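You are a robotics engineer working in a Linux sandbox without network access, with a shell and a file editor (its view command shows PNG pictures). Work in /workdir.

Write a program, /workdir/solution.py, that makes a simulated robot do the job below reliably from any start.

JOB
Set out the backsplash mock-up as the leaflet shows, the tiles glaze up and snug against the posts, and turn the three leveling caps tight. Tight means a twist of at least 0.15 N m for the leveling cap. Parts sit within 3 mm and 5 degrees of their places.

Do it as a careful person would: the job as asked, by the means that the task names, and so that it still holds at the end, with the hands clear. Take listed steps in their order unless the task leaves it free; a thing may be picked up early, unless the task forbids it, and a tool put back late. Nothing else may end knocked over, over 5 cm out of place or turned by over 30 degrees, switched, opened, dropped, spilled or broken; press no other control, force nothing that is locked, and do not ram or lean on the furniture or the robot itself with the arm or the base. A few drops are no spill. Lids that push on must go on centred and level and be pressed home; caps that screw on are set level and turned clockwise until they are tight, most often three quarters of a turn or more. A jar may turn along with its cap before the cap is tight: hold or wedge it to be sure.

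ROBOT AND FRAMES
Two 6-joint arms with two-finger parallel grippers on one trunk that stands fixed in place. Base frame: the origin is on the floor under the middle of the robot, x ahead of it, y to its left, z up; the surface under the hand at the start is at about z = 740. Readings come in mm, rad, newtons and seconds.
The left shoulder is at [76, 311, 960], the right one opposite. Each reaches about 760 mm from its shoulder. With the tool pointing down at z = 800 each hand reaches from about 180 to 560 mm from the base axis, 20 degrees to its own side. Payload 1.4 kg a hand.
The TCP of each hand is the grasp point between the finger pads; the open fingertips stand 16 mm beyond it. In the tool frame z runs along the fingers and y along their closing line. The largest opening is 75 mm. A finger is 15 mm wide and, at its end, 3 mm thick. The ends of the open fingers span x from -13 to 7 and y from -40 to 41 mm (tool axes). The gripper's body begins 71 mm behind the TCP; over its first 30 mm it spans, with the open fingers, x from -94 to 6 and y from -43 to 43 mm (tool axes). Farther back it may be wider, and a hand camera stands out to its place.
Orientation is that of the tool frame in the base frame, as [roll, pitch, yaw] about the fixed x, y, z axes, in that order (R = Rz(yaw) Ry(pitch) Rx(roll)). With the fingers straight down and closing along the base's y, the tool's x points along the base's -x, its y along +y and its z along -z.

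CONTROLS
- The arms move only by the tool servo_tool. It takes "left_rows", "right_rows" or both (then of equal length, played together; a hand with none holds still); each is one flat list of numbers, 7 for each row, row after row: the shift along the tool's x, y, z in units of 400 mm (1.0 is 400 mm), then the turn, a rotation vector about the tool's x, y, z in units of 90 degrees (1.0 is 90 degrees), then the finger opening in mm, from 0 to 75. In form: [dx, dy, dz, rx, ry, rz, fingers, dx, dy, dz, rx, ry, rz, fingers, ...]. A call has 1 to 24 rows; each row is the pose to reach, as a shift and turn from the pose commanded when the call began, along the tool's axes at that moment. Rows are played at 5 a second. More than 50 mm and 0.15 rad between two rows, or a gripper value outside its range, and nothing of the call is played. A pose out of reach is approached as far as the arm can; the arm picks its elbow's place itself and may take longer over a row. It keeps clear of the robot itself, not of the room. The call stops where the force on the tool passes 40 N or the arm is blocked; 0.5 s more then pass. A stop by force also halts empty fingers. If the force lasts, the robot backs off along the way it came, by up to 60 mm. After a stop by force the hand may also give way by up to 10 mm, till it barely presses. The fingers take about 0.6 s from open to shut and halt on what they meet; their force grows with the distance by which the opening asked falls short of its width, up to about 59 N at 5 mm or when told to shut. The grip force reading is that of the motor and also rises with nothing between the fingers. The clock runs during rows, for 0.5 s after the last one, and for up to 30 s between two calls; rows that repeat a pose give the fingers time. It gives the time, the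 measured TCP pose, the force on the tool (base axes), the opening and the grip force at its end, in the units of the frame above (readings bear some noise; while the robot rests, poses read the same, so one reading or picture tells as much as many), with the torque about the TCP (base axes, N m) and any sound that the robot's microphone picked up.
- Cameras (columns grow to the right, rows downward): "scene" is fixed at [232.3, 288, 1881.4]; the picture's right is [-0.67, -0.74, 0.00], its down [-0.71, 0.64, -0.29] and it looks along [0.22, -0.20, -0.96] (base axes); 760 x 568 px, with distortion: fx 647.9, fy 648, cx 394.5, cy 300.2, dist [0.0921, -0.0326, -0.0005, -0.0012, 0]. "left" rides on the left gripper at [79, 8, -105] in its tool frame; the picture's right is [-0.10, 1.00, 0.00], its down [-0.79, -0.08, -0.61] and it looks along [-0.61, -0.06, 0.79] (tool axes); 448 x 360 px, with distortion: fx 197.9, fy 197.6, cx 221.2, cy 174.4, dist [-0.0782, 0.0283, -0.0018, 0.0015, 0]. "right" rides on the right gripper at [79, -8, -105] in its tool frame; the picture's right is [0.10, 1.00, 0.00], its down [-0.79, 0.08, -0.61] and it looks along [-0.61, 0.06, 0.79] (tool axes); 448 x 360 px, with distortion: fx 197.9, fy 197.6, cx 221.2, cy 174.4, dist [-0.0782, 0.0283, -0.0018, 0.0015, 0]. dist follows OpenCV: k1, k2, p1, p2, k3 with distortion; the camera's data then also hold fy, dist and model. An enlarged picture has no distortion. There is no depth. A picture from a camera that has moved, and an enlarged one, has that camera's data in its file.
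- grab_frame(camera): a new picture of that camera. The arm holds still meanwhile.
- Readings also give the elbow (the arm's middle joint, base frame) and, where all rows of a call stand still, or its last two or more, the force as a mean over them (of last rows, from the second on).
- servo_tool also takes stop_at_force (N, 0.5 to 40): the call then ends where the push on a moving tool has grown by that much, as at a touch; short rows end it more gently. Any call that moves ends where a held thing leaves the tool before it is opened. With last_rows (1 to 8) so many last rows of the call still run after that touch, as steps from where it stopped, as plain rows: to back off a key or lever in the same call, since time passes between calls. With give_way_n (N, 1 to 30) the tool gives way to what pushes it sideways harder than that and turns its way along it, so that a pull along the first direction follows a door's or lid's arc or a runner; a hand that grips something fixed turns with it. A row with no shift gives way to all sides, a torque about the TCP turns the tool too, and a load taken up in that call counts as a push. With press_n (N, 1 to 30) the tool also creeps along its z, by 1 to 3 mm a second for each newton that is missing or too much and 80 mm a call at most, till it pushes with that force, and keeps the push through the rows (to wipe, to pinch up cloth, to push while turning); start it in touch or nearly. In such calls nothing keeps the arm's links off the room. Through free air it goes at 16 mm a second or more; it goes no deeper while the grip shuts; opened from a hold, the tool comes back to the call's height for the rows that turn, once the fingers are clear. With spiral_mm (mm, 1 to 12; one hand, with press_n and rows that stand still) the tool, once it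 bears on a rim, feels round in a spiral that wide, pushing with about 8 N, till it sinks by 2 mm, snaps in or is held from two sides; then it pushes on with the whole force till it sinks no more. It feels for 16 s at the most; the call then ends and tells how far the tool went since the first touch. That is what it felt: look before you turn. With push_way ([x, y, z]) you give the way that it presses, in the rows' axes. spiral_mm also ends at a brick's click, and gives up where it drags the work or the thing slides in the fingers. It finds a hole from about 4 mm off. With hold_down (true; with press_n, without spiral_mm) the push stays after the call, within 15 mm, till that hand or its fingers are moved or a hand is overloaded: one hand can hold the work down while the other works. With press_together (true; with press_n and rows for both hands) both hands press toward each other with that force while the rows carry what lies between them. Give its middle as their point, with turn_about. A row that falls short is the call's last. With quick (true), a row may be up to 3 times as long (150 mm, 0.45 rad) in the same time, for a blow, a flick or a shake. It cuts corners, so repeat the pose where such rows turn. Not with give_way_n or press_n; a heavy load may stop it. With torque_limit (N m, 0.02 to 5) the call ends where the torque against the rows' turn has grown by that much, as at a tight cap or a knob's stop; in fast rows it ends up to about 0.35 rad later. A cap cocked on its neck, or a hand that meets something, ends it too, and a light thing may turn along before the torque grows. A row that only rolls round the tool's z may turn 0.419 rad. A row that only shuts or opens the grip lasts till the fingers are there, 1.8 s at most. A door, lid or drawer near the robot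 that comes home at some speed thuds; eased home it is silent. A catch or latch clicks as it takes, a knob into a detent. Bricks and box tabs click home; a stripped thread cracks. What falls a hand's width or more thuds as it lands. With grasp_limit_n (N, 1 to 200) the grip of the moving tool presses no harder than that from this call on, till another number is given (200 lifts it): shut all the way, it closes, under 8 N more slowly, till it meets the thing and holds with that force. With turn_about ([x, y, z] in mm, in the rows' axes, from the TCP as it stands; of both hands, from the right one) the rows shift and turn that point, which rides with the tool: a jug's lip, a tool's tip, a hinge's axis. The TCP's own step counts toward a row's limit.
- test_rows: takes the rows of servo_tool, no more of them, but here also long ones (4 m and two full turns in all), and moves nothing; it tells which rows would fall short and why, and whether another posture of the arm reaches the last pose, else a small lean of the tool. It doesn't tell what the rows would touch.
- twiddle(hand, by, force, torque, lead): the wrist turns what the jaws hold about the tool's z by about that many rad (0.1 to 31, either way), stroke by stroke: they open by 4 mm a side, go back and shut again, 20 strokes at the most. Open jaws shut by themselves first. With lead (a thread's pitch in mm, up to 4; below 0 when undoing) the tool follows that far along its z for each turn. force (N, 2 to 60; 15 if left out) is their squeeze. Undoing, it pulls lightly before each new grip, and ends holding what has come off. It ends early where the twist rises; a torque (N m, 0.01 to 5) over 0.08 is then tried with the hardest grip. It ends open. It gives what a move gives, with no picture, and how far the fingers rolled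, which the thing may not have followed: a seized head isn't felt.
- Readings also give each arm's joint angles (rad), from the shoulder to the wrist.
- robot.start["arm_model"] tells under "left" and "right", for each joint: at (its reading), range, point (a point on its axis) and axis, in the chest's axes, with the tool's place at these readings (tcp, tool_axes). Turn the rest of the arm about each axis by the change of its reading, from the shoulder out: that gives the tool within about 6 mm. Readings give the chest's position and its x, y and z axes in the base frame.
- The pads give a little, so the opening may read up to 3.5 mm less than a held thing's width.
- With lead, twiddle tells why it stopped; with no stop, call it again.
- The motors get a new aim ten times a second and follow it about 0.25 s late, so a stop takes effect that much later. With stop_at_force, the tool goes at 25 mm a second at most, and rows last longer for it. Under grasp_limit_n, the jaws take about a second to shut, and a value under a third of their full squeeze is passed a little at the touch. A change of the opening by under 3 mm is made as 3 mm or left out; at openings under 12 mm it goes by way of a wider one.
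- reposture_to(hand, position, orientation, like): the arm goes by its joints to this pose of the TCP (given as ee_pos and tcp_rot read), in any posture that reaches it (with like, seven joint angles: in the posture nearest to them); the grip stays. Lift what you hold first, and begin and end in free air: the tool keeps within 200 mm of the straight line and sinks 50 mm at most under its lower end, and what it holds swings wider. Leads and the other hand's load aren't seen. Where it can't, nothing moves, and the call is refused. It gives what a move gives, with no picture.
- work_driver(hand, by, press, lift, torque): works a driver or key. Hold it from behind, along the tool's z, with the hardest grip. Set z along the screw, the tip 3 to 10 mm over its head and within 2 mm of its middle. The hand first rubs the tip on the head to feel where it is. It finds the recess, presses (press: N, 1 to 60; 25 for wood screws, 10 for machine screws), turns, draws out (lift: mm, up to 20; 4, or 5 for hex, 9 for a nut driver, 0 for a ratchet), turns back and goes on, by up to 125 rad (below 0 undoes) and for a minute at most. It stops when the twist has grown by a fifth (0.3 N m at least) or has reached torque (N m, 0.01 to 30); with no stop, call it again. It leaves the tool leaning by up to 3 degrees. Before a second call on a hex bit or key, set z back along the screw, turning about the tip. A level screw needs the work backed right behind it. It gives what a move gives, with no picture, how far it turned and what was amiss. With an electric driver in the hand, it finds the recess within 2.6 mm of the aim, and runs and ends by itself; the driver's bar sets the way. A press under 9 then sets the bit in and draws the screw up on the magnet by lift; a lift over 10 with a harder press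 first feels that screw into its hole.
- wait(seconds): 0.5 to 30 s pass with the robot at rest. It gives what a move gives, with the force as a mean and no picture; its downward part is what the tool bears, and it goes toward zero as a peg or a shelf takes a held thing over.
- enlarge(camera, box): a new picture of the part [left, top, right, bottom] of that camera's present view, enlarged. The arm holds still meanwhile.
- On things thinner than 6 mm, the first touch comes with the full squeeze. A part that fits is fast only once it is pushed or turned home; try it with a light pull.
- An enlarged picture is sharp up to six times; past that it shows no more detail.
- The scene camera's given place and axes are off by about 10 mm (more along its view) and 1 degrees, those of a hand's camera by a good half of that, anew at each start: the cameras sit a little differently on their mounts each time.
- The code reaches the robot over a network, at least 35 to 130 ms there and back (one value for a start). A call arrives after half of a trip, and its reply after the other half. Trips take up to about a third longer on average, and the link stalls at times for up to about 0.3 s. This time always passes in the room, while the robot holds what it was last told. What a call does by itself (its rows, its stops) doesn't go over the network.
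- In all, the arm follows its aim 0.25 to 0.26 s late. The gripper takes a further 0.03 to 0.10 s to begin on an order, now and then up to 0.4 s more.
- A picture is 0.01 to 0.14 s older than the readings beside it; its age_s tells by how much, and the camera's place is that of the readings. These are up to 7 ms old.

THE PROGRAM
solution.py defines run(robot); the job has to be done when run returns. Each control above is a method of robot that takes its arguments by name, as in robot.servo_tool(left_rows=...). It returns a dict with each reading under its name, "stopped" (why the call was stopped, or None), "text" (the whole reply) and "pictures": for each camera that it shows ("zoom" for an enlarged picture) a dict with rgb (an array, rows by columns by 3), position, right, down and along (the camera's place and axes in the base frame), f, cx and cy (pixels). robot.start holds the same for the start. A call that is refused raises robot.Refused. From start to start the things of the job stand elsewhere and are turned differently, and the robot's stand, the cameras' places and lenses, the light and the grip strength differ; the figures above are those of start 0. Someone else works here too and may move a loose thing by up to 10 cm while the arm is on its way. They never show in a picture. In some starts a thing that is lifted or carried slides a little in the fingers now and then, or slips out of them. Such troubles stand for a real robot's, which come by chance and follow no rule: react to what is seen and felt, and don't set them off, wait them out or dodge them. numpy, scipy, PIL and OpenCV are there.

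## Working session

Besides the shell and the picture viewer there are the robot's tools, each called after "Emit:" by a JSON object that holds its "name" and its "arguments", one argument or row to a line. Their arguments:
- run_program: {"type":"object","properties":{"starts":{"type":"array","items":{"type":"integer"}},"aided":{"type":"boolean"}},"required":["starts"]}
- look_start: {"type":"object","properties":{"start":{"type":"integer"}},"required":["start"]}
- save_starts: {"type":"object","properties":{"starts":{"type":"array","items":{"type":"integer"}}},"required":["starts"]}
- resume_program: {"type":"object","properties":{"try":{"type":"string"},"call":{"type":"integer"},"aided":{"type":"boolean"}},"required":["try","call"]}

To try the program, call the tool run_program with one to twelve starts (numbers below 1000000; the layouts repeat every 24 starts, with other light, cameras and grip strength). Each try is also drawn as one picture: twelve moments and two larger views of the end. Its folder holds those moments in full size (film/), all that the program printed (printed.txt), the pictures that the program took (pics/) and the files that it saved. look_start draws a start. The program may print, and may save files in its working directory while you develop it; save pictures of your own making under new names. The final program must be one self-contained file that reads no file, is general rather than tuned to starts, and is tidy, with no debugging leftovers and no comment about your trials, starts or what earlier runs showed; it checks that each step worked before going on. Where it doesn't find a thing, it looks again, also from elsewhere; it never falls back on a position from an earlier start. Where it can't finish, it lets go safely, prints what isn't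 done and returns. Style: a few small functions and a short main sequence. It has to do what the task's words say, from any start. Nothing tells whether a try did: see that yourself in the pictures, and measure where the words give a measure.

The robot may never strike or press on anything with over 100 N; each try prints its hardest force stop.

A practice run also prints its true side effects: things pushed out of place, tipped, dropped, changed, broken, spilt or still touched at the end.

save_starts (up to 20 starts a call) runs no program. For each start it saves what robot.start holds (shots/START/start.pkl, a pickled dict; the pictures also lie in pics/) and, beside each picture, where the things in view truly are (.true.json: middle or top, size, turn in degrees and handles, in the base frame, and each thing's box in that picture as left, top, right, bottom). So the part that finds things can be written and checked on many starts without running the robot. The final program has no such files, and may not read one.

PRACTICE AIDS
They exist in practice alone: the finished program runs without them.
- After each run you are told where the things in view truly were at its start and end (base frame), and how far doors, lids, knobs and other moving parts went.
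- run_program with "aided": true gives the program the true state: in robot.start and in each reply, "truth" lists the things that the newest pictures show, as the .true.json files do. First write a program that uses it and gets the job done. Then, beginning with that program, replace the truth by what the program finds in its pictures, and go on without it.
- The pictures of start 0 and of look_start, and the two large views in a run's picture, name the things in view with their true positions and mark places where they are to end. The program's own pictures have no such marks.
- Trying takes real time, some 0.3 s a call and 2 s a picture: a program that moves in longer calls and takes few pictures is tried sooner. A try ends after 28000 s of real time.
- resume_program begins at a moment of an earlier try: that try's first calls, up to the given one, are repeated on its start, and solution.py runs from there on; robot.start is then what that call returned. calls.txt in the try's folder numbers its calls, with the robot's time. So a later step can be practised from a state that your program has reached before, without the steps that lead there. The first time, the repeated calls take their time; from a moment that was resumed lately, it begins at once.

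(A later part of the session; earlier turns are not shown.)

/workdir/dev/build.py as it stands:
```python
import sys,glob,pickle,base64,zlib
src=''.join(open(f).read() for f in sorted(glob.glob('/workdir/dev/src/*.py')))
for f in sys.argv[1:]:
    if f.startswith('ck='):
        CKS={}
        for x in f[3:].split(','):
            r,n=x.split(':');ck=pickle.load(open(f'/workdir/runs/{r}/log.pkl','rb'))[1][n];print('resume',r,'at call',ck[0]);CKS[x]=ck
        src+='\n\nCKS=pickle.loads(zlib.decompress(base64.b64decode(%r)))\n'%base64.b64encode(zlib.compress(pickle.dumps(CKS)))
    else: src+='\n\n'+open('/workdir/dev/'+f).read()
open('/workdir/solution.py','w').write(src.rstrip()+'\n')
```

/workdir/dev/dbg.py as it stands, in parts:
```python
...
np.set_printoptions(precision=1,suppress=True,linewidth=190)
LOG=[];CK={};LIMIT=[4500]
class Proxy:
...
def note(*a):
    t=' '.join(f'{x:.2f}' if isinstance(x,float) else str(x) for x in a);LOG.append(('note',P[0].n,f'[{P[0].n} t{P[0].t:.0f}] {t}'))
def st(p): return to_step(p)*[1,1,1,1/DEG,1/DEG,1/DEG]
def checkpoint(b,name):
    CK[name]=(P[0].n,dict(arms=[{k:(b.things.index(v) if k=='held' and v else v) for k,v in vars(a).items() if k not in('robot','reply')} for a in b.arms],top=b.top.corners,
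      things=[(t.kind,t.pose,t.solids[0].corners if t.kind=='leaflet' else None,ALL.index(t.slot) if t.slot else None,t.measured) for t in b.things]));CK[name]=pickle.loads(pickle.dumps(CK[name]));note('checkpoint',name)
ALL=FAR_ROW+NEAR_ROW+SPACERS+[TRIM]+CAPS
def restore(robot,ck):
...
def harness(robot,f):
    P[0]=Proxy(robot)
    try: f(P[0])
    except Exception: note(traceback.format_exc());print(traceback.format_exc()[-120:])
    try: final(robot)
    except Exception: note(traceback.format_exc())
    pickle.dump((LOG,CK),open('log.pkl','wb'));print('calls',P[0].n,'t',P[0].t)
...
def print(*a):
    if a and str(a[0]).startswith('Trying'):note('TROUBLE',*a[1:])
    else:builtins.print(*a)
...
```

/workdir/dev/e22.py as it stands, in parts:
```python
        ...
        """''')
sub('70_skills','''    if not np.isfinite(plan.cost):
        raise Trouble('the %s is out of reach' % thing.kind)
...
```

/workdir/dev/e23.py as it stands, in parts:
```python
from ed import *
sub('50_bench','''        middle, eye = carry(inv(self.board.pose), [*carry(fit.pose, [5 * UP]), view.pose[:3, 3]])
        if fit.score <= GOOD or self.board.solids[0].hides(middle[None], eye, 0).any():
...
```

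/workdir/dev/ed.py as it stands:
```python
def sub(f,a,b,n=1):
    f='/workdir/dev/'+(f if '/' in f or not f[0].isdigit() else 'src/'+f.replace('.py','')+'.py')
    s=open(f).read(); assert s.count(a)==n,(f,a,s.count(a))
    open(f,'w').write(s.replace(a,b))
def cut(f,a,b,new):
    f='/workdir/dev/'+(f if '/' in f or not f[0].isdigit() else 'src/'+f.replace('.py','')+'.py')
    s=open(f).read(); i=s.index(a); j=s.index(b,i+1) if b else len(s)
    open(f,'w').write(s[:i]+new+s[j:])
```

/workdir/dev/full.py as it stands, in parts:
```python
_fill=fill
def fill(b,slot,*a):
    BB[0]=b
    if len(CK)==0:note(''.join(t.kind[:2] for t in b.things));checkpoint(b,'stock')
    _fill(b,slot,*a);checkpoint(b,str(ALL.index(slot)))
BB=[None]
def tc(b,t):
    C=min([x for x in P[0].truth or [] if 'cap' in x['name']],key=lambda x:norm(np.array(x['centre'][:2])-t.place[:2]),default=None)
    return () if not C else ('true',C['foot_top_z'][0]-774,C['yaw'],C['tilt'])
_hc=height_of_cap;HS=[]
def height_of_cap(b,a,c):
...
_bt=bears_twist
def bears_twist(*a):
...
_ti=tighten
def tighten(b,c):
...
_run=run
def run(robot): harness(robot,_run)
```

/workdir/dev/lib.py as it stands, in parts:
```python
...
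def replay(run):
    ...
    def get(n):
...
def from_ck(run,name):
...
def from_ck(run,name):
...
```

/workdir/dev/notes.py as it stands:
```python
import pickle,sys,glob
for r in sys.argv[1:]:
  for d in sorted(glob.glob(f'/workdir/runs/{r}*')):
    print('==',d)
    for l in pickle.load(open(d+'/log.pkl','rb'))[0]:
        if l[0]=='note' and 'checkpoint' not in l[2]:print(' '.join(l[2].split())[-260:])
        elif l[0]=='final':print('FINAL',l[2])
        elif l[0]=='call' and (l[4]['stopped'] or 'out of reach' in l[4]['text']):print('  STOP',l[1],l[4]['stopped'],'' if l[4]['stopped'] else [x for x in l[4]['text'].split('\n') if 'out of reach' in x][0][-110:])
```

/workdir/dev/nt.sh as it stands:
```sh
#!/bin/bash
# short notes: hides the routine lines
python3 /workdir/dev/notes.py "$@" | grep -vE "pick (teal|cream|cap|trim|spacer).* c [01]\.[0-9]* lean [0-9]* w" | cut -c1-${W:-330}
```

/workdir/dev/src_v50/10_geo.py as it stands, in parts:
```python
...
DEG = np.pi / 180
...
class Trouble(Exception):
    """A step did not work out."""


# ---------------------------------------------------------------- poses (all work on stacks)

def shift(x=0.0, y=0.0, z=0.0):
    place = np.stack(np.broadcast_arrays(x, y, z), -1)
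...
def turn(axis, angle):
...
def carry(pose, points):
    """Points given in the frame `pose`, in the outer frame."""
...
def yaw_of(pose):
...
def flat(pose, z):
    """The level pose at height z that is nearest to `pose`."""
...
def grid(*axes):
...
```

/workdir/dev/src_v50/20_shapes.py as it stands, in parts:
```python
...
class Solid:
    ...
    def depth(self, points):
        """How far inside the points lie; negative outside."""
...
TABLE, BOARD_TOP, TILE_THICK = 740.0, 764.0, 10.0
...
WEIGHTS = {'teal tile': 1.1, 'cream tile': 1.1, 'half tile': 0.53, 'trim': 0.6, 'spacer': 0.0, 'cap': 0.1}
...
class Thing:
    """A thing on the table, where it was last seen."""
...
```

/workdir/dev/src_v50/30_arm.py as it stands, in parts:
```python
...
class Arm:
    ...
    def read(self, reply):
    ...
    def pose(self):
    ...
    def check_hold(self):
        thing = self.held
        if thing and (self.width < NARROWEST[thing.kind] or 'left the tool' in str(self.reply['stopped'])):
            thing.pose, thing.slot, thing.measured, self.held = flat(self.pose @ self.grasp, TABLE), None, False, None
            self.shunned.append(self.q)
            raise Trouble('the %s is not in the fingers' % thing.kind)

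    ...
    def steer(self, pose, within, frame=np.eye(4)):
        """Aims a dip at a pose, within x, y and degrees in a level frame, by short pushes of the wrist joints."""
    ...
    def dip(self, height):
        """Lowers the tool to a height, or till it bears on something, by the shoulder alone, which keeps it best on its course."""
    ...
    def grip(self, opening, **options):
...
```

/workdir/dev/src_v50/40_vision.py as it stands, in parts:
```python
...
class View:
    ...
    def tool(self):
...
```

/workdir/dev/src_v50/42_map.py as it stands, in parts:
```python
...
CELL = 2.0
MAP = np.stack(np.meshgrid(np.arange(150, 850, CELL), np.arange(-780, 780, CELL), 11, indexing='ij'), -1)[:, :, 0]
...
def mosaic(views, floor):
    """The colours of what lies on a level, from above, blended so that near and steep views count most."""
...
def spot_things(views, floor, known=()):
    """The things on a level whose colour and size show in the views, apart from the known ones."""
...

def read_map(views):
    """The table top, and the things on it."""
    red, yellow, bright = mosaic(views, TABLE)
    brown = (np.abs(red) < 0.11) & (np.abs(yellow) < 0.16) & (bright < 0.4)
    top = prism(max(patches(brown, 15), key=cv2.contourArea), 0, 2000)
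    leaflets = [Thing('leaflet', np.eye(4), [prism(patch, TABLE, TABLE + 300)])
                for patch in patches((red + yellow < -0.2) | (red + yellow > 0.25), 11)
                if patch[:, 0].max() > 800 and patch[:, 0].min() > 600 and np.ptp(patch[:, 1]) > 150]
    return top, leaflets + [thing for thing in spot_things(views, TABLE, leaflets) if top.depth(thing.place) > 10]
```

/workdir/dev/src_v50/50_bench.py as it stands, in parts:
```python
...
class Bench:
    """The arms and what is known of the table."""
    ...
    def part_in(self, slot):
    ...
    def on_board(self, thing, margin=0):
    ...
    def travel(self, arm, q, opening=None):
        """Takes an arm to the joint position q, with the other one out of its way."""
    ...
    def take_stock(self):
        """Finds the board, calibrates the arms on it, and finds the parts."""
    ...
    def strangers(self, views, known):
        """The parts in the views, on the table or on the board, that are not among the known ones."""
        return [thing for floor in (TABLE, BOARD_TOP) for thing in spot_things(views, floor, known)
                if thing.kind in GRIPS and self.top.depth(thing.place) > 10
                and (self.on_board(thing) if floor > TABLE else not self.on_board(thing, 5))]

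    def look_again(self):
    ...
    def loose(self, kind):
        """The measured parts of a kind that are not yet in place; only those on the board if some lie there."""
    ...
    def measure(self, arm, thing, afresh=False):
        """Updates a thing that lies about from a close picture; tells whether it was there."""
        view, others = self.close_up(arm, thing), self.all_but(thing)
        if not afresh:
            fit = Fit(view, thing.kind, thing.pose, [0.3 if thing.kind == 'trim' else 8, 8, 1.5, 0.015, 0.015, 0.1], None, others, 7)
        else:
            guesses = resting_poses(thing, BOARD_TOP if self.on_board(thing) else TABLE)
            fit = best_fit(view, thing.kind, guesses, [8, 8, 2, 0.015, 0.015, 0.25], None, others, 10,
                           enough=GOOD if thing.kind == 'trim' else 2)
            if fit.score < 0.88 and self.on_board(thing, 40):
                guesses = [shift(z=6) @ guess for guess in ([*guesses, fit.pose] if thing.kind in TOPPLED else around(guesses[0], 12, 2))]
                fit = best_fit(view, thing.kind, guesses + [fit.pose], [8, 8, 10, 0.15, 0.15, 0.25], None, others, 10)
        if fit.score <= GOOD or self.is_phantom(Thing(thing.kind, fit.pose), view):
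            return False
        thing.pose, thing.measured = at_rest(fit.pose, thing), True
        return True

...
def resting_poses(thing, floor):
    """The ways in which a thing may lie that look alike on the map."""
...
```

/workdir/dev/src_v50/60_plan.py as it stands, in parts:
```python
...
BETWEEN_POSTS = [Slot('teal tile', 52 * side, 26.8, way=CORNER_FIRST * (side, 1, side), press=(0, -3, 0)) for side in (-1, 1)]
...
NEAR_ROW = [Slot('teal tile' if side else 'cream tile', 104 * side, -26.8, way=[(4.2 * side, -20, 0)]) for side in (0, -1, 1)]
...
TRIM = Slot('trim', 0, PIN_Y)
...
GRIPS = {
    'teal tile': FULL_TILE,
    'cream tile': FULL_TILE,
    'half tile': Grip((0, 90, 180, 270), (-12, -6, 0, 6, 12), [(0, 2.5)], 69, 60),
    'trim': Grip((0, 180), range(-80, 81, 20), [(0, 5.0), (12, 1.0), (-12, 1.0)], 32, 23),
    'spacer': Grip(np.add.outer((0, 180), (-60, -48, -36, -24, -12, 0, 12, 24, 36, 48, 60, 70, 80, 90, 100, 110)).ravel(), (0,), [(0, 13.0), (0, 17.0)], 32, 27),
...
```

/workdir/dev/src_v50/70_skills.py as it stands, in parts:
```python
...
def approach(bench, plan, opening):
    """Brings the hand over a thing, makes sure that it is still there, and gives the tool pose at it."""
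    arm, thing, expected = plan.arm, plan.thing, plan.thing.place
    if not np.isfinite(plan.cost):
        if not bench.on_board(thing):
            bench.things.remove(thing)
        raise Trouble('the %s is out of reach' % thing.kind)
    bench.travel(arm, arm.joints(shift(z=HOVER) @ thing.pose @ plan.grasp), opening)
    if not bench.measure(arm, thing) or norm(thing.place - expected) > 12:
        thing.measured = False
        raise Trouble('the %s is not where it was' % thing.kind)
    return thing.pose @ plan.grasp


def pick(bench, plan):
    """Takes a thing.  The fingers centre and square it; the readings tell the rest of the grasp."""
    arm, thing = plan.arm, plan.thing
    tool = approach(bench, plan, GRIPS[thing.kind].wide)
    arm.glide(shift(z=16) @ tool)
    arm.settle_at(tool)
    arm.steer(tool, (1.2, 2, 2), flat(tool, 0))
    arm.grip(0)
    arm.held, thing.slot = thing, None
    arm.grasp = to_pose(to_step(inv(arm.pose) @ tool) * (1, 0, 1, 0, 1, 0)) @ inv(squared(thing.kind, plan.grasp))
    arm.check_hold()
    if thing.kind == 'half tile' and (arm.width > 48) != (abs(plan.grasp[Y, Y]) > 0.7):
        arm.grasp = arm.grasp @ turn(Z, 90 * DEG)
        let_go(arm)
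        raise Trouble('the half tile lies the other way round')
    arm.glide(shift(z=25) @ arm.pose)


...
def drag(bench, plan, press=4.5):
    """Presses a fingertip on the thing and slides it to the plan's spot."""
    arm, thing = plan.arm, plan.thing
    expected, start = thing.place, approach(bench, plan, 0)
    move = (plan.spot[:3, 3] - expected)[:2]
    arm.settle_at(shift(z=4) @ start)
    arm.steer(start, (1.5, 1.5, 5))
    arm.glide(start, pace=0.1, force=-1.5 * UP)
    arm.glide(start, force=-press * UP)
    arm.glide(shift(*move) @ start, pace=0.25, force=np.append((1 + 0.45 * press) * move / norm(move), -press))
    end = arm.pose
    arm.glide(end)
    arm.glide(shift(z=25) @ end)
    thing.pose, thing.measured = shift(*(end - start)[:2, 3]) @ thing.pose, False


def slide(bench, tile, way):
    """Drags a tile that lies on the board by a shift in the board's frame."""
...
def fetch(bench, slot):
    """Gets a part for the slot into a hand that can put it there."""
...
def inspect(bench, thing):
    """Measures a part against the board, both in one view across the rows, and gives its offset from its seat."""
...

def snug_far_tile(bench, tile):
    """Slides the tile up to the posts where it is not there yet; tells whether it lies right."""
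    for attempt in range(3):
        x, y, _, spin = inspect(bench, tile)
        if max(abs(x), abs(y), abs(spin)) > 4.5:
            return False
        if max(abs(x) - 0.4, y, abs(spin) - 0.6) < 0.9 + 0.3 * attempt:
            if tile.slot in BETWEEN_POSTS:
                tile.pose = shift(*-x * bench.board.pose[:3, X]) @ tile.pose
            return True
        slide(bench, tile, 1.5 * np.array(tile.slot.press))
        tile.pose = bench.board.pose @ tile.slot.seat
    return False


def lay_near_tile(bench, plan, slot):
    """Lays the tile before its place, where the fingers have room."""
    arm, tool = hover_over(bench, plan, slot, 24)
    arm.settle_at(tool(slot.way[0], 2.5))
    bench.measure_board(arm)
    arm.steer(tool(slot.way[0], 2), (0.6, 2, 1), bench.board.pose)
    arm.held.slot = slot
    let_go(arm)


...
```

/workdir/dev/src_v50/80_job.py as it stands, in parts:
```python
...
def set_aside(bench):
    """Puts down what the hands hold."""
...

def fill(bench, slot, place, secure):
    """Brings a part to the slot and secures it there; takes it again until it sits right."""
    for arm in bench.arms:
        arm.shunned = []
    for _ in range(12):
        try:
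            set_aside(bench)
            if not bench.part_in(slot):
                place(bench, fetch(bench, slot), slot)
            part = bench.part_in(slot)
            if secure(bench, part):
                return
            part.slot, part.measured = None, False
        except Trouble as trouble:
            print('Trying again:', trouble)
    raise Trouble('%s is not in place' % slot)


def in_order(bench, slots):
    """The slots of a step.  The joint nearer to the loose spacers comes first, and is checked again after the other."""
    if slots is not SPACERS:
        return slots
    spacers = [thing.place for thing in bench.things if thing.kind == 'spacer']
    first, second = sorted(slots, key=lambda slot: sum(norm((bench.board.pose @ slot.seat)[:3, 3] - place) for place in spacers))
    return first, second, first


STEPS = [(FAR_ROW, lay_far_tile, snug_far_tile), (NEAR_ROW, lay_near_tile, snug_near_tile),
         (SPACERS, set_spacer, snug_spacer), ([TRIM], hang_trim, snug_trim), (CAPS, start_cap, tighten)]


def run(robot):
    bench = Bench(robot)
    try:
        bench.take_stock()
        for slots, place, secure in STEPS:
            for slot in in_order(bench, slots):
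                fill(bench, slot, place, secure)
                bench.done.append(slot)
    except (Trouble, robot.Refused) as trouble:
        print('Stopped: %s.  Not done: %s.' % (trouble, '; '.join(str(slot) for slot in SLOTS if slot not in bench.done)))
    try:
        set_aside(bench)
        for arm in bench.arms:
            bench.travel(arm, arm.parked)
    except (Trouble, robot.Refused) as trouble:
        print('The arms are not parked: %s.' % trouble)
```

View /workdir/runs/051_start89/film.png

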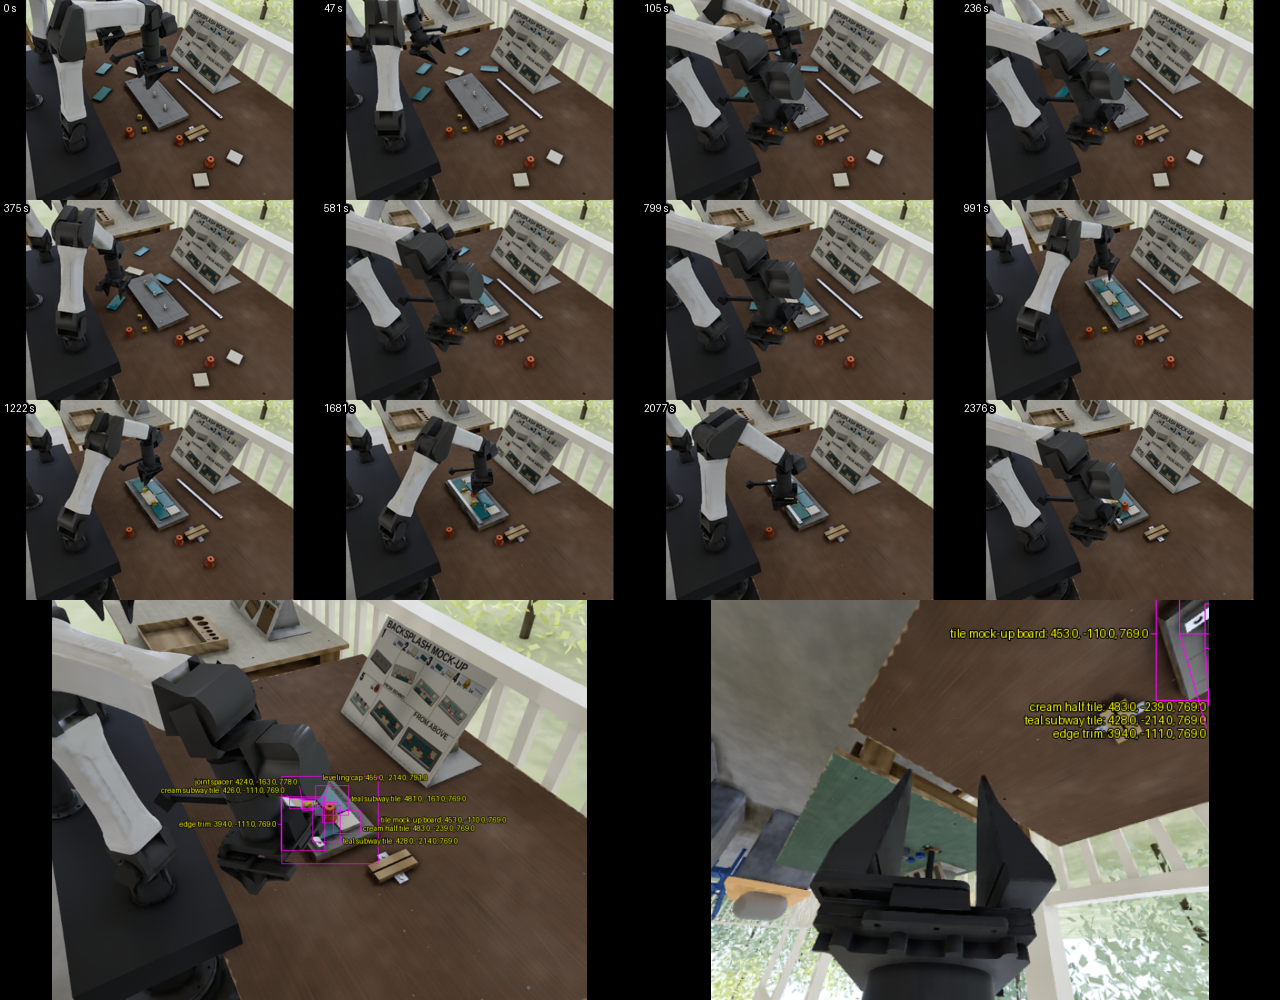

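```bash
cd /workdir/dev; ./nt.sh 051_start87 | sed -n 54,85p | cut -c1-150; python3 ov.py 051_start87 536 542 548 567 565 609 0.6
```

```text
[527 t968] inspect teal tile [104. -27.] [ 0.1 0.1 -0.2 0.3] true-me None
[530 t970] inspect spacer [ 52. -30.] [0.1 1.4 0.1 0.8] true-me None
[534 t976] end True [ 0.2 0.2 0.4 -0.5 0.1 0.5] true-me None
[536 t982] TROUBLE the trim is not where it was
[540 t990] end True [ 1.2 0.9 0.2 -0.4 0.1 0.4] true-me None
[542 t996] TROUBLE the trim is not where it was
[546 t1003] end True [ 1.1 1.2 0.1 -0.4 0.1 0.3] true-me None
[548 t1009] TROUBLE the trim is not where it was
[552 t1016] end True [ 1.1 0.9 -0. -0.4 0.1 0.5] true-me None
[561 t1037] drag trim r to [672.1 -97.1] got [ 671.4 -106.7]
[565 t1044] end True [-0.5 0.4 0.6 -0.4 0.1 0.1] true-me None
[567 t1051] TROUBLE the trim is not where it was
[571 t1058] end True [ 0.5 0.9 0.3 -0.4 0.1 0.2] true-me None
[573 t1064] TROUBLE the trim is not where it was
[577 t1071] end True [-0.5 0.1 0.8 -0.5 0.1 0.1] true-me None
[585 t1090] drag trim r to [ 671.8 -126.5] got [ 669.5 -133.7]
[589 t1097] end True [ 1.6 0.9 0.4 -0.4 0.1 0.2] true-me None
[598 t1118] drag trim r to [ 636. -146.3] got [ 630. -143.]
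[602 t1125] end True [ 0.1 -0.5 -0.3 0.2 -0. 0.2] true-me None
[602 t1125] examine trim True [ 635. -139.4] vs exp [ 4.3 -4.5 3.1]
  STOP 609 stopped in row 7 (right hand): the held thing left the tool; the commanded pose is now the measured one 
[609 t1139] TROUBLE the trim is not in the fingers
[615 t1149] end True [ 1.8 0.2 -0.6 0.2 -0. 0.2] true-me None
[624 t1170] pick trim r c 2.82 lean 19 w 13.40 [-0.4 0. 0.8 0. -0.1 -0. ]
[641 t1206] hole_miss -165.00 [-0.6 0. 0. ] tilt None
[644 t1210] hole_miss 165.00 [-0.8 0.7 0. ] tilt None
[666 t1260] lower_into 7.68 [ 1. -2.4 26.3] [-1.1 -0.4 0.2]
[672 t1276] plan_turning 0.95 right 16 lean 10
  STOP 744 stopped in row 23 (right hand): the torque grew by the amount asked; the commanded pose is now the measured one 
[760 t1504] tighten 11.7 9.9 8.6 7.5 6.4 5.2 3.7 2.5 1.6 0.5 0.0 0.0 T
[783 t1548] lower_into 6.15 [-103.5 -2.4 27.8] [-1.1 0. 0.3]
[789 t1564] plan_turning 1.58 right 14 lean 35
536
542
548
567
565 trim 0.97
605 trim 0.99
```

View /tmp/m.png

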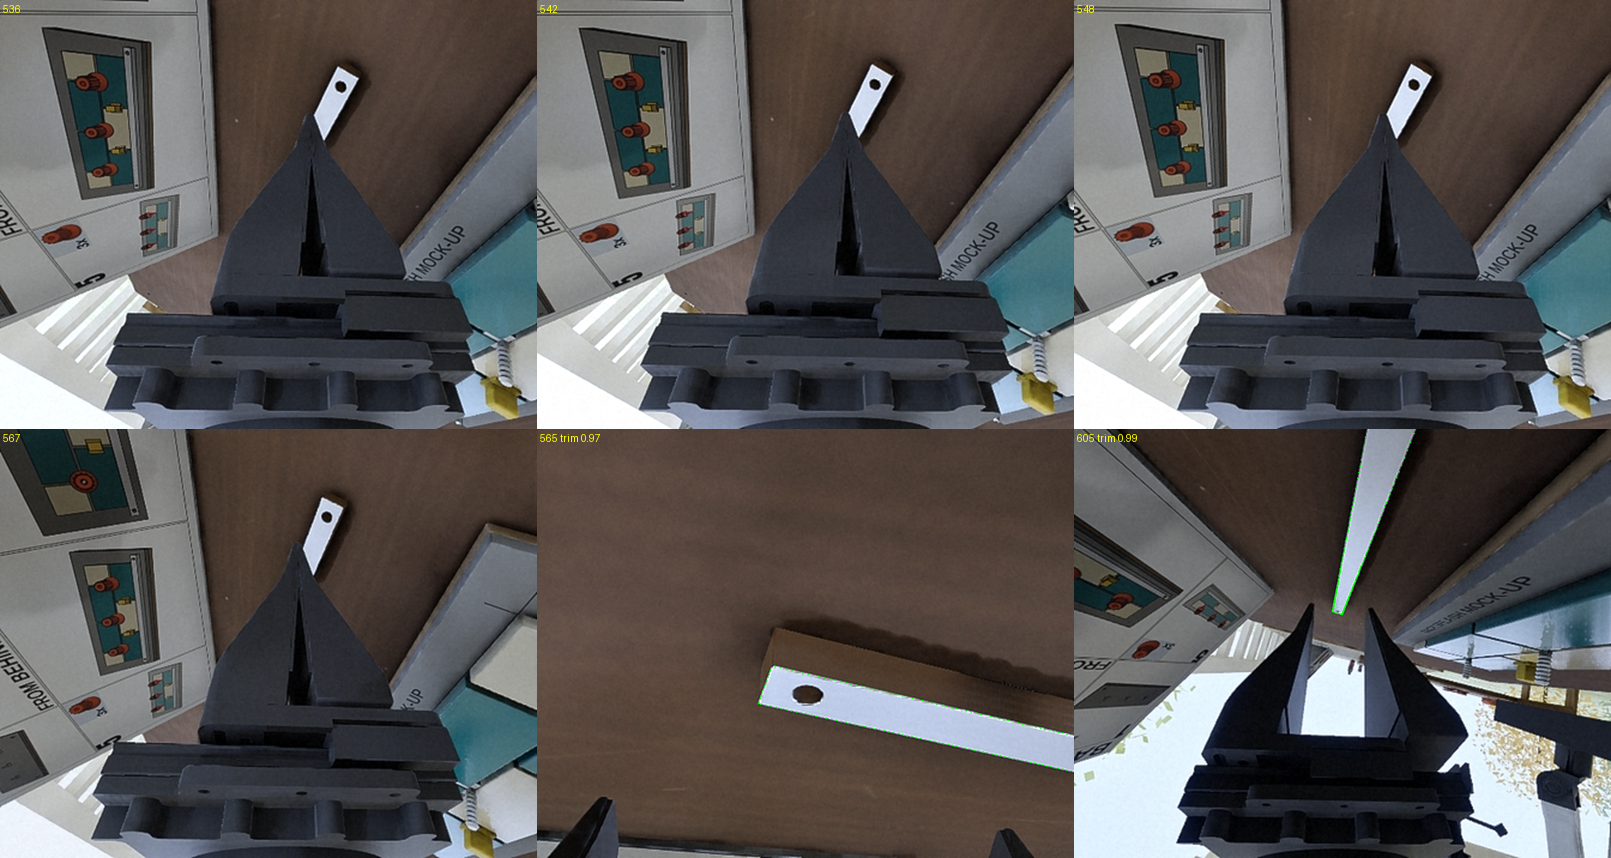

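```bash
cd /workdir/dev; python3 ov.py 051_start85 630 640 643 650 653 659 0.6; cat lib.py | head -60; tail -30 t56.py
```

```text
627 trim 0.97
642 trim 0.81
642 trim 0.81
649
653
659
import glob,pickle,json,sys
from util import mont
for _f in sorted(glob.glob('/workdir/dev/src/*.py')): exec(compile(open(_f).read(),_f,'exec'))
np.set_printoptions(precision=2,suppress=True,linewidth=190)
class Fake:
    def __init__(s,start): s.start=start
def mkview(d,arms):
    v=View.__new__(View);v.arm=arms[d['side']!='left'];v.q=d['q'];v.sense=d['sense'];v.width=d['width'];v.rgb=d['rgb'].astype(np.float32);v.f=d['f'];v.centre=d['centre'];v.tag=d['tag'];v.d=d;return v
def load(run):
    s,L=pickle.load(open(f'/workdir/runs/{run}/log.pkl','rb'));arms=[Arm(Fake(s),x) for x in('left','right')]
    return s,arms,[mkview(d,arms) for d in L if 'rgb' in d]
KIND={'tile mock-up board':'board','cream half tile':'half tile','teal subway tile':'teal tile','cream subway tile':'cream tile','joint spacer':'spacer','edge trim':'trim','leveling cap':'cap'}
def tpose(t): return shift(*t['centre'][:2],764 if 'board' in t['name'] else 740)@turn(Z,t['yaw']*DEG)
def truth(s): return [Thing(KIND[t['name']],tpose(t)) for t in {(t['name'],tuple(t['centre'])):t for t in s['truth']}.values()]
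def show(v,fits=(),k=2,gam=.8):
    im=cv2.resize(np.uint8(255*(v.rgb/255)**gam),None,fx=k,fy=k,interpolation=cv2.INTER_CUBIC)
    for f in fits:
        if not hasattr(f,'points'):continue
        for p,h in zip(v.pixels(carry(f.seen,f.points)),f.hits): cv2.circle(im,tuple(np.int32((p+.5)*k)),0 if k<2 else 1,(0,255,0) if h else (255,0,255),-1)
    return im
def replay(run):
    d=glob.glob(f'/workdir/runs/{run}')[0];L,CK=pickle.load(open(d+'/log.pkl','rb'));s=pickle.load(open('/workdir/shots/0/start.pkl','rb'))
    vs=[l for l in L if l[0]=='view'];files=sorted(glob.glob(d+'/pics/*_zoom.png'),key=lambda f:int(f.split('/')[-1].split('_')[0]))[-len(vs):]
    def get(n):
        i=[l[1] for l in vs].index(n);x=vs[i][2];a=Arm(Fake(s),x['side']);a.errors=x['errors'];a.q,a.sense,a.width=x['q'],x['sense'],x['width']
        v=mkview(dict(x,rgb=cv2.cvtColor(cv2.imread(files[i]),cv2.COLOR_BGR2RGB),tag=n),[a,a]);v.n=n;return v
    return L,CK,get
def st(p): return to_step(p)*[1,1,1,1/DEG,1/DEG,1/DEG]
def from_ck(run,name):
    ALL=FAR_ROW+NEAR_ROW+SPACERS+[TRIM]+CAPS
    n,d=pickle.load(open(f'/workdir/runs/{run}/log.pkl','rb'))[1][name];b=Bench(Fake(pickle.load(open('/workdir/shots/0/start.pkl','rb'))));b.top=Solid(d['top'])
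    for k,p,c,s,m in d['things']:
        t=Thing(k,p,None if c is None else [Solid(c)]);t.slot=None if s is None else ALL[s];t.measured=m;b.things.append(t)
    b.board=b.things[0];b.done=[t.slot for t in b.things if t.slot]
    for a,x in zip(b.arms,d['arms']):vars(a).update(x)
    return b
_fc=from_ck
def from_ck(run,name):
    b=_fc(run,name)
    for a in b.arms:a.straightest=getattr(a,'straightest',LOWEST[2])
    return b
from lib import *
# how high do accepted loose fits lie over the table?
out=[]
for d in sorted(glob.glob('/workdir/runs/04[067]_start*')):
    L,_=pickle.load(open(d+'/log.pkl','rb'))
    for l in L:
        if l[0]=='fit' and l[2]!='board' and l[3]>GOOD and l[5][2,3]<752:
            low=carry(l[6],Thing(l[2],l[6]).corners)[:,2].min()-TABLE;out.append(low)
            if low>4:print(d[-12:],l[1],l[2],round(low,1),round(l[5][2,3]-TABLE,1))
print(len(out),np.percentile(out,[0,1,50,99,100]))
```

View /tmp/m.png

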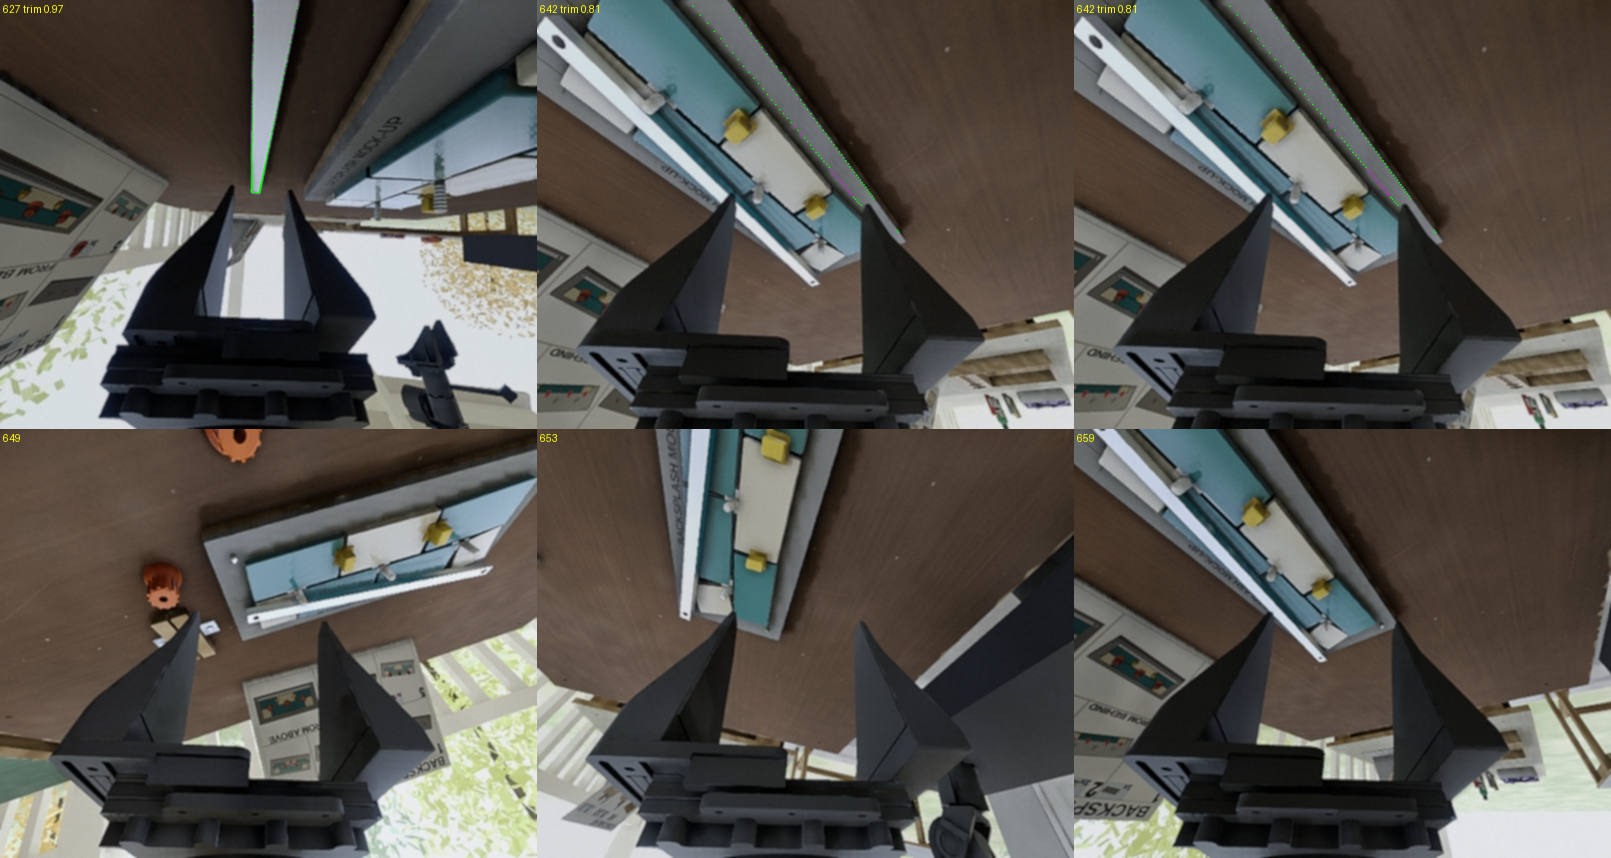

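```bash
cd /workdir/dev; cat > e25.py <<'E'
from ed import *
sub('10_geo','''    """A step did not work out."""
''','''    """A step did not work out."""


class Dropped(Trouble):
    """A part has left the fingers."""
''')
sub('30_arm',"raise Trouble('the %s is not in the fingers'","raise Dropped('the %s is not in the fingers'")
sub('42_map','''def read_map(views):''','''def spot_fallen_trim(views, board):
    """The trim, if it lies on the tiles: the long thin bar there that is most clearly brighter than both its sides."""
    red, _, bright = np.nan_to_num(mosaic(views, BOARD_TOP + TILE_THICK))
    steps = np.arange(-360, 361, CELL)
    points, (contrast, found) = np.transpose(grid(steps, steps, [0])), (0.25, [])
    for angle in np.arange(0, 180, 1.5) * DEG:
        spots = carry(turn(Z, angle), points).reshape(len(steps), -1, 3)
        cells = (carry(board, spots) - MAP[0, 0])[..., 1::-1] / CELL
        bar = cv2.blur(cv2.remap(red + bright, np.float32(cells), None, cv2.INTER_LINEAR), (3, int(340 / CELL)))
        ridge = (bar - np.maximum(np.roll(bar, 8, 1), np.roll(bar, -8, 1))) * np.all(np.abs(spots) < (215, 110, 1), -1)
        if ridge.max() > contrast:
            contrast = ridge.max()
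            found = [Thing('trim', board @ shift(*spots.reshape(-1, 3)[ridge.argmax()]) @ turn(Z, angle) @ shift(z=TILE_THICK))]
    return found


def read_map(views):''')
sub('50_bench','''        return [thing for floor in (TABLE, BOARD_TOP) for thing in spot_things(views, floor, known)
                if thing.kind in GRIPS and self.top.depth(thing.place) > 10
                and (self.on_board(thing) if floor > TABLE else not self.on_board(thing, 5))]
''','''        found = [thing for floor in (TABLE, BOARD_TOP) for thing in spot_things(views, floor, known)
                 if thing.kind in GRIPS and self.top.depth(thing.place) > 10
                 and (self.on_board(thing) if floor > TABLE else not self.on_board(thing, 5))]
        if all(thing.kind != 'trim' for thing in known + found):
            found += spot_fallen_trim(views, self.board.pose)
        return found
''')
sub('50_bench','''            guesses = resting_poses(thing, BOARD_TOP if self.on_board(thing) else TABLE)
''','''            on_tiles = thing.kind == 'trim' and self.on_board(thing, -28)
            guesses = resting_poses(thing, BOARD_TOP + TILE_THICK * on_tiles if self.on_board(thing) else TABLE)
''')
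sub('70_skills','''        thing.measured = False
        raise Trouble('the %s is not where it was' % thing.kind)
''','''        thing.measured = False
        arm.shunned.append(arm.q)
        raise Trouble('the %s is not where it was' % thing.kind)
''')
sub('70_skills','''    arm.steer(tool, (1.2, 2, 2), flat(tool, 0))
''','''    arm.steer(tool, (1.2, 2, 2), flat(tool, 0))
    if (arm.pose - tool)[Z, 3] > 1:
        arm.dip(tool[Z, 3])
''')
sub('70_skills','''    expected, start = thing.place, approach(bench, plan, 0)
    move = (plan.spot[:3, 3] - expected)[:2]
''','''    expected, start = thing.place, approach(bench, plan, GRIPS['trim'].wide * (thing.kind == 'trim'))
    move = (plan.spot[:3, 3] - expected)[:2]
    arm.grip(0)
''')
cut('70_skills','def snug_far_tile','def lay_near_tile','''def snug_far_tile(bench, tile):
    """Slides the tile up to the posts where it is not there yet; tells whether it lies right.

    One that is far off is better laid anew, as long as the near row leaves room for that.
    """
    hemmed_in = any(map(bench.part_in, NEAR_ROW))
    for attempt in range(6 if hemmed_in else 3):
        x, y, _, spin = inspect(bench, tile)
        if max(abs(x), abs(y), abs(spin)) > 4.5 and not hemmed_in:
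            return False
        if max(abs(x) - 0.4, y, abs(spin) - 0.6) < 0.9 + 0.3 * attempt:
            if tile.slot in BETWEEN_POSTS:
                tile.pose = shift(*-x * bench.board.pose[:3, X]) @ tile.pose
            return True
        slide(bench, tile, np.subtract(tile.slot.press, (x, y, 0)) if hemmed_in else 1.5 * np.array(tile.slot.press))
        tile.pose = bench.board.pose @ tile.slot.seat
    return False


''')
cut('80_job','def fill','def in_order','''def fill(bench, slot, place, secure):
    """Brings a part to the slot and secures it there, taking it again until it sits right; tells whether it got that far.

    A heavy part that has fallen on the board is only put aside, since it may have knocked the others.
    """
    for arm in bench.arms:
        arm.shunned = []
    dropped = knocked = False
    for _ in range(12):
        try:
            set_aside(bench)
            if dropped and bench.done and WEIGHTS[slot.kind] > 0.5:
                if any(bench.on_board(thing, 15) for thing in bench.loose(slot.kind)):
                    knocked = True
                    fetch(bench, slot)
                if knocked:
                    return False
            dropped = False
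            if not bench.part_in(slot):
                place(bench, fetch(bench, slot), slot)
            part = bench.part_in(slot)
            if secure(bench, part):
                return True
            part.slot, part.measured = None, False
        except Trouble as trouble:
            dropped |= isinstance(trouble, Dropped)
            print('Trying again:', trouble)
    raise Trouble('%s is not in place' % slot)


''')
cut('80_job','def run(robot)','    except (Trouble, robot.Refused) as trouble:\n        print(\'Stopped','''def work_through(bench):
    """Does the steps in their order, only checking those that are done; tells whether it got to the end."""
    bench.done = []
    for slots, place, secure in STEPS:
        for slot in in_order(bench, slots):
            if not fill(bench, slot, place, secure):
                return False
            bench.done.append(slot)
    return True


def run(robot):
    bench = Bench(robot)
    try:
        bench.take_stock()
        if not any(work_through(bench) for _ in range(5)):
            raise Trouble('parts keep falling on the board')
''')
sub('dbg.py','LIMIT=[4500]','LIMIT=[5500]')
sub('full.py',"    _fill(b,slot,*a);checkpoint(b,str(ALL.index(slot)))","    r=_fill(b,slot,*a)\n    if r:checkpoint(b,str(ALL.index(slot)))\n    else:note('TROUBLE review')\n    return r")
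E
python3 e25.py; cat > t60.py <<'E'
from lib import *
import time
L,CK,get=replay('051_start85');b=from_ck('051_start85','8');print(list(CK),[c[0] for c in CK.values()])
ns=[l[1] for l in L if l[0]=='view' and 638<l[1]<705];print(ns)
print('board',st(b.board.pose),'true trim 506 27 -101')
for grp in [[n] for n in ns[:7]]+[[n for n in ns if 660<n<=682],[n for n in ns if 682<n<=704]]:
    t=time.time();f=spot_fallen_trim([get(n) for n in grp],b.board.pose);print(grp,[st(x.pose) for x in f],round(time.time()-t,1))
print('no trim on the board:')
for grp in [[l[1]] for l in L if l[0]=='view' and 590<l[1]<626][::2]+[[l[1] for l in L if l[0]=='view'][:10]]:
    print(grp,[st(x.pose) for x in spot_fallen_trim([get(n) for n in grp],b.board.pose)])
E
python3 t60.py
```

```text
['stock', '0', '1', '2', '3', '4', '5', '6', '8', '7'] [72, 117, 153, 198, 221, 259, 304, 356, 621, 608]
[642, 644, 646, 648, 649, 652, 653, 655, 656, 658, 659, 663, 665, 667, 669, 671, 674, 676, 678, 680, 682, 685, 687, 689, 691, 693, 696, 698, 700, 702, 704]
board [473.97  -4.19 763.84   0.31   0.2  -96.51] true trim 506 27 -101
[642] [array([506.93,  -5.1 , 773.88,   0.22,  -0.28,  74.49])] 1.9
[644] [array([389.47, -28.96, 773.57,   0.32,   0.2 , -95.01])] 1.9
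[646] [array([391.92,  -1.07, 773.73,   0.32,   0.2 , -95.01])] 2.0
[648] [array([ 364.63, -206.98,  772.54,    0.2 ,   -0.3 ,   81.99])] 2.0
[649] [array([385.31, -30.6 , 773.55,   0.32,   0.2 , -95.01])] 2.0
[652] [array([507.9 ,   7.89, 773.96,   0.21,  -0.29,  75.99])] 1.9
[653] [array([509.85,   7.41, 773.96,   0.21,  -0.29,  75.99])] 2.0
[663, 665, 667, 669, 671, 674, 676, 678, 680, 682] [array([503.93,  -8.42, 773.86,   0.22,  -0.28,  74.49])] 2.7
[685, 687, 689, 691, 693, 696, 698, 700, 702, 704] [array([505.86,  -8.95, 773.86,   0.22,  -0.28,  74.49])] 2.8
no trim on the board:
[595] [array([575.03,  63.46, 774.37,   0.21,  -0.29,  77.49])]
[598] [array([398.35,  16.53, 773.84,   0.2 ,  -0.3 ,  80.49])]
[602] [array([399.47, -21.91, 773.62,   0.31,   0.2 , -96.51])]
[607] [array([392.56, -37.22, 773.53,   0.2 ,  -0.3 ,  81.99])]
[610] [array([569.6 ,  66.71, 774.38,   0.21,  -0.29,  77.49])]
[613] [array([402.36,  56.26, 774.06,   0.31,   0.2 , -96.51])]
[617] [array([404.23,  19.82, 773.86,   0.31,   0.2 , -96.51])]
[620] [array([576.78,  27.81, 774.17,   0.21,  -0.29,  75.99])]
[623] [array([590.43,  49.8 , 774.31,   0.21,  -0.29,  77.49])]
[7, 9, 11, 13, 15, 19, 21, 23, 25, 27] [array([574.28,  37.75, 774.22,   0.2 ,  -0.3 ,  80.49])]
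```

```bash
cd /workdir/dev; python3 - <<'E'
from ed import *
sub('42_map','''    """The trim, if it lies on the tiles: the long thin bar there that is most clearly brighter than both its sides."""
    red, _, bright = np.nan_to_num(mosaic(views, BOARD_TOP + TILE_THICK))
''','''    """The trim, if it lies on the tiles: the long white bar there that stands out best from both its sides."""
    red, yellow, bright = mosaic(views, BOARD_TOP + TILE_THICK)
    white = np.float32((red + yellow < -0.25) & (red > -0.3) & (bright > 0.66))
''')
sub('42_map','cv2.remap(red + bright, np','cv2.remap(white, np')
sub('42_map','(0.25, [])','(0.4, [])')
E
cat > t60.py <<'E'
from lib import *
import time,inspect as I
src=open('src/42_map.py').read();src=src[src.index('def spot_fallen'):src.index('def read_map')].replace('(0.4, [])','(0.0, [])').replace('return found','return found,contrast');exec(src)
L,CK,get=replay('051_start85');b=from_ck('051_start85','8')
ns=[l[1] for l in L if l[0]=='view' and 638<l[1]<705]
def go(grp):
    f,c=spot_fallen_trim([get(n) for n in grp],b.board.pose);print(grp[0],len(grp),[st(x.pose)[[0,1,5]] for x in f],round(float(c),2))
for grp in [[n] for n in ns[:11]]+[[n for n in ns if 660<n<=682],[n for n in ns if 682<n<=704]]:go(grp)
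print('no trim on the board:')
for grp in [[l[1]] for l in L if l[0]=='view' and 590<l[1]<626][::3]+[[l[1] for l in L if l[0]=='view'][:10]]:go(grp)
for r in ['051_start%d'%k for k in (84,86,88,91,92,93,94,99,103)]:
    L,CK,get=replay(r);b=from_ck(r,'6');n=CK['6'][0];print(r,st(b.board.pose)[[0,1,5]],[t.place[:2] for t in b.things if t.kind=='trim'])
    for grp in [[l[1]] for l in L if l[0]=='view' and l[1]<n][-1:]+[[l[1] for l in L if l[0]=='view'][:10]]:go(grp)
E
python3 t60.py
```

```text
642 1 [array([512.27,   0.62,  75.99])] 0.71
644 1 [array([384.89, -12.5 , -95.01])] 0.14
646 1 [array([ 434.49, -201.66,   65.49])] 0.27
648 1 [array([385.39,  -4.2 , -96.51])] 0.34
649 1 [array([508.01,  -7.71,  77.49])] 0.9
652 1 [array([508.49,   6.1 ,  72.99])] 0.66
653 1 [array([508.49,   6.1 ,  72.99])] 0.66
655 1 [array([493.87, -73.12,  75.99])] 0.54
656 1 [array([505.98, -24.61,  75.99])] 0.54
658 1 [array([507.42,   5.95,  75.99])] 0.72
659 1 [array([511.05,   5.96,  77.49])] 0.73
663 10 [array([509.07,   2.61,  74.49])] 0.92
685 10 [array([505.86,  -8.95,  74.49])] 0.91
no trim on the board:
595 1 [array([552.93, -36.11,  77.49])] 0.48
599 1 [array([592.59, 153.31,  -6.51])] 0.3
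607 1 [array([567.23,   9.88,  77.49])] 0.53
611 1 [array([526.01,  46.17, -96.51])] 0.39
617 1 [array([574.85,  -4.69,  75.99])] 0.35
621 1 [array([378.57,  90.01, -62.01])] 0.12
7 10 [array([591.34, 177.61, -96.51])] 0.58
051_start84 [475.85   4.02 -87.97] [array([612.82, -24.53])]
440 1 [array([564.98, -17.96, -83.47])] 0.41
7 10 [array([584.39, -11.71, -83.47])] 0.8
051_start86 [497.07 -75.57 -82.25] [array([ 357.32, -180.  ])]
393 1 [array([463.17, -96.22,  72.25])] 0.17
7 10 [array([385.19, -69.13,  88.75])] 0.46
051_start88 [486.52  24.37 -90.63] [array([613.65,  63.93])]
393 1 [array([569.43,  30.98,  84.87])] 0.35
7 10 [array([586.44,  87.25,  83.37])] 0.83
051_start91 [468.04 -25.54 -91.04] [array([582.18, -92.93])]
353 1 [array([ 541.78, -177.37,   84.46])] 0.47
7 10 [array([567.61, -53.36, -91.04])] 0.88
051_start92 [525.51 -31.39 -97.31] [array([678.82, 153.12])]
435 1 [array([479.46, -54.64,  81.19])] 0.27
7 10 [array([621.32, 171.09, -85.31])] 0.7
051_start93 [496.54  -2.81 -88.32] [array([661.83,  29.95])]
357 1 [array([ 599.19, -151.19,   88.68])] 0.3
7 10 [array([567.26,  23.17, -86.82])] 0.32
051_start94 [482.83 -85.09 -93.79] [array([ 665.  , -119.04])]
400 1 [array([ 440.57, -101.43,   69.71])] 0.23
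7 10 [array([ 503.49, -163.63,   66.71])] 0.2
051_start99 [ 417.57 -183.64   17.1 ] [array([ 706.35, -204.06])]
513 1 [array([ 653.98, -224.83,   80.1 ])] 0.23
7 10 [array([537.2 , -69.18, 105.6 ])] 0.24
051_start103 [477.68 -92.36 -87.15] [array([633.18, -88.02])]
400 1 [array([ 589.17, -124.72,   71.84])] 0.31
7 10 [array([ 591.52, -177.08,   74.84])] 0.53
```

```bash
cd /workdir/dev; sed -i 's/(0\.4, \[\])/(0.5, [])/' src/42_map.py; cat > p16.py <<'E'
def go(robot):
    b=restore(robot,list(CKS.values())[0]);BB[0]=b;CK['x']=(0,0)
    for a in b.arms:a.held=None;a.read(robot.start);a.aim=a.q;a.adrift=True;a.opening=a.width;a.shunned=[]
    t=[t for t in b.things if t.kind=='trim'][0];t.pose=shift(418,28,740)@turn(Z,yaw_of(t.pose));t.measured=False
    first=[1];_sa=set_aside
    def sa(b):
        if first:first.pop();raise Dropped('test')
        _sa(b)
    globals()['set_aside']=sa
    r=fill(b,TRIM,hang_trim,snug_trim);note('fill',r)
    if not any(work_through(b) for _ in range(4)):print('no')
    for a in b.arms:b.travel(a,a.parked)
def run(robot): harness(robot,go)
E
python3 build.py dbg.py full.py ck=051_start85:8 p16.py
```

```text
resume 051_start85 at call 621
```

Emit:
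{"name": "resume_program", "arguments": {
  "try": "051_start85",
  "call": 638,
  "aided": true
}}

```text
start 85: the program ran to its end; ended at 4091 s after 1227 calls; force stops 0; side effects: none; picture: runs/052_start85/film.png
truly, at the start (base frame, mm): tile mock-up board middle [470.0, 24.0, 769.0], turned -93.0 degrees; cream half tile middle [626.0, -229.0, 745.0], turned -116.0 degrees; teal subway tile middle [272.0, 217.0, 745.0], turned 51.0 degrees; teal subway tile middle [505.0, 559.0, 745.0], turned -6.0 degrees; cream half tile middle [463.0, -370.0, 745.0], turned -65.0 degrees; teal subway tile middle [590.0, 302.0, 745.0], turned 142.0 degrees; cream subway tile middle [418.0, 304.0, 745.0], turned 78.0 degrees; teal subway tile middle [311.0, 414.0, 745.0], turned -80.0 degrees; joint spacer middle [475.0, -307.0, 752.0], turned 37.0 degrees; joint spacer middle [550.0, -351.0, 752.0], turned 53.0 degrees; edge trim middle [614.0, 61.0, 745.0], turned -99.0 degrees; leveling cap middle [317.0, -108.0, 757.0], turned -64.0 degrees; leveling cap middle [257.0, -234.0, 757.0], turned 118.0 degrees; leveling cap middle [416.0, -213.0, 757.0], turned -132.0 degrees
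truly, at the end (base frame, mm): tile mock-up board middle [470.0, 24.0, 769.0], turned -93.0 degrees; cream half tile middle [491.0, -107.0, 769.0], turned -93.0 degrees; teal subway tile middle [438.0, -81.0, 769.0], turned -92.0 degrees; teal subway tile middle [495.0, -30.0, 769.0], turned -93.0 degrees; cream half tile middle [503.0, 152.0, 769.0], turned -93.0 degrees; teal subway tile middle [499.0, 74.0, 769.0], turned 87.0 degrees; cream subway tile middle [443.0, 24.0, 769.0], turned -92.0 degrees; teal subway tile middle [448.0, 130.0, 769.0], turned 87.0 degrees; joint spacer middle [437.0, -29.0, 778.0], turned 89.0 degrees; joint spacer middle [442.0, 76.0, 778.0], turned 87.0 degrees; edge trim middle [410.0, 26.0, 769.0], turned -93.0 degrees; leveling cap middle [474.0, 128.0, 791.0], turned 76.0 degrees; leveling cap middle [465.0, -80.0, 791.0], turned 30.0 degrees; leveling cap middle [470.0, 24.0, 791.0], turned -176.0 degrees
calls 1847 t 4090.6
```

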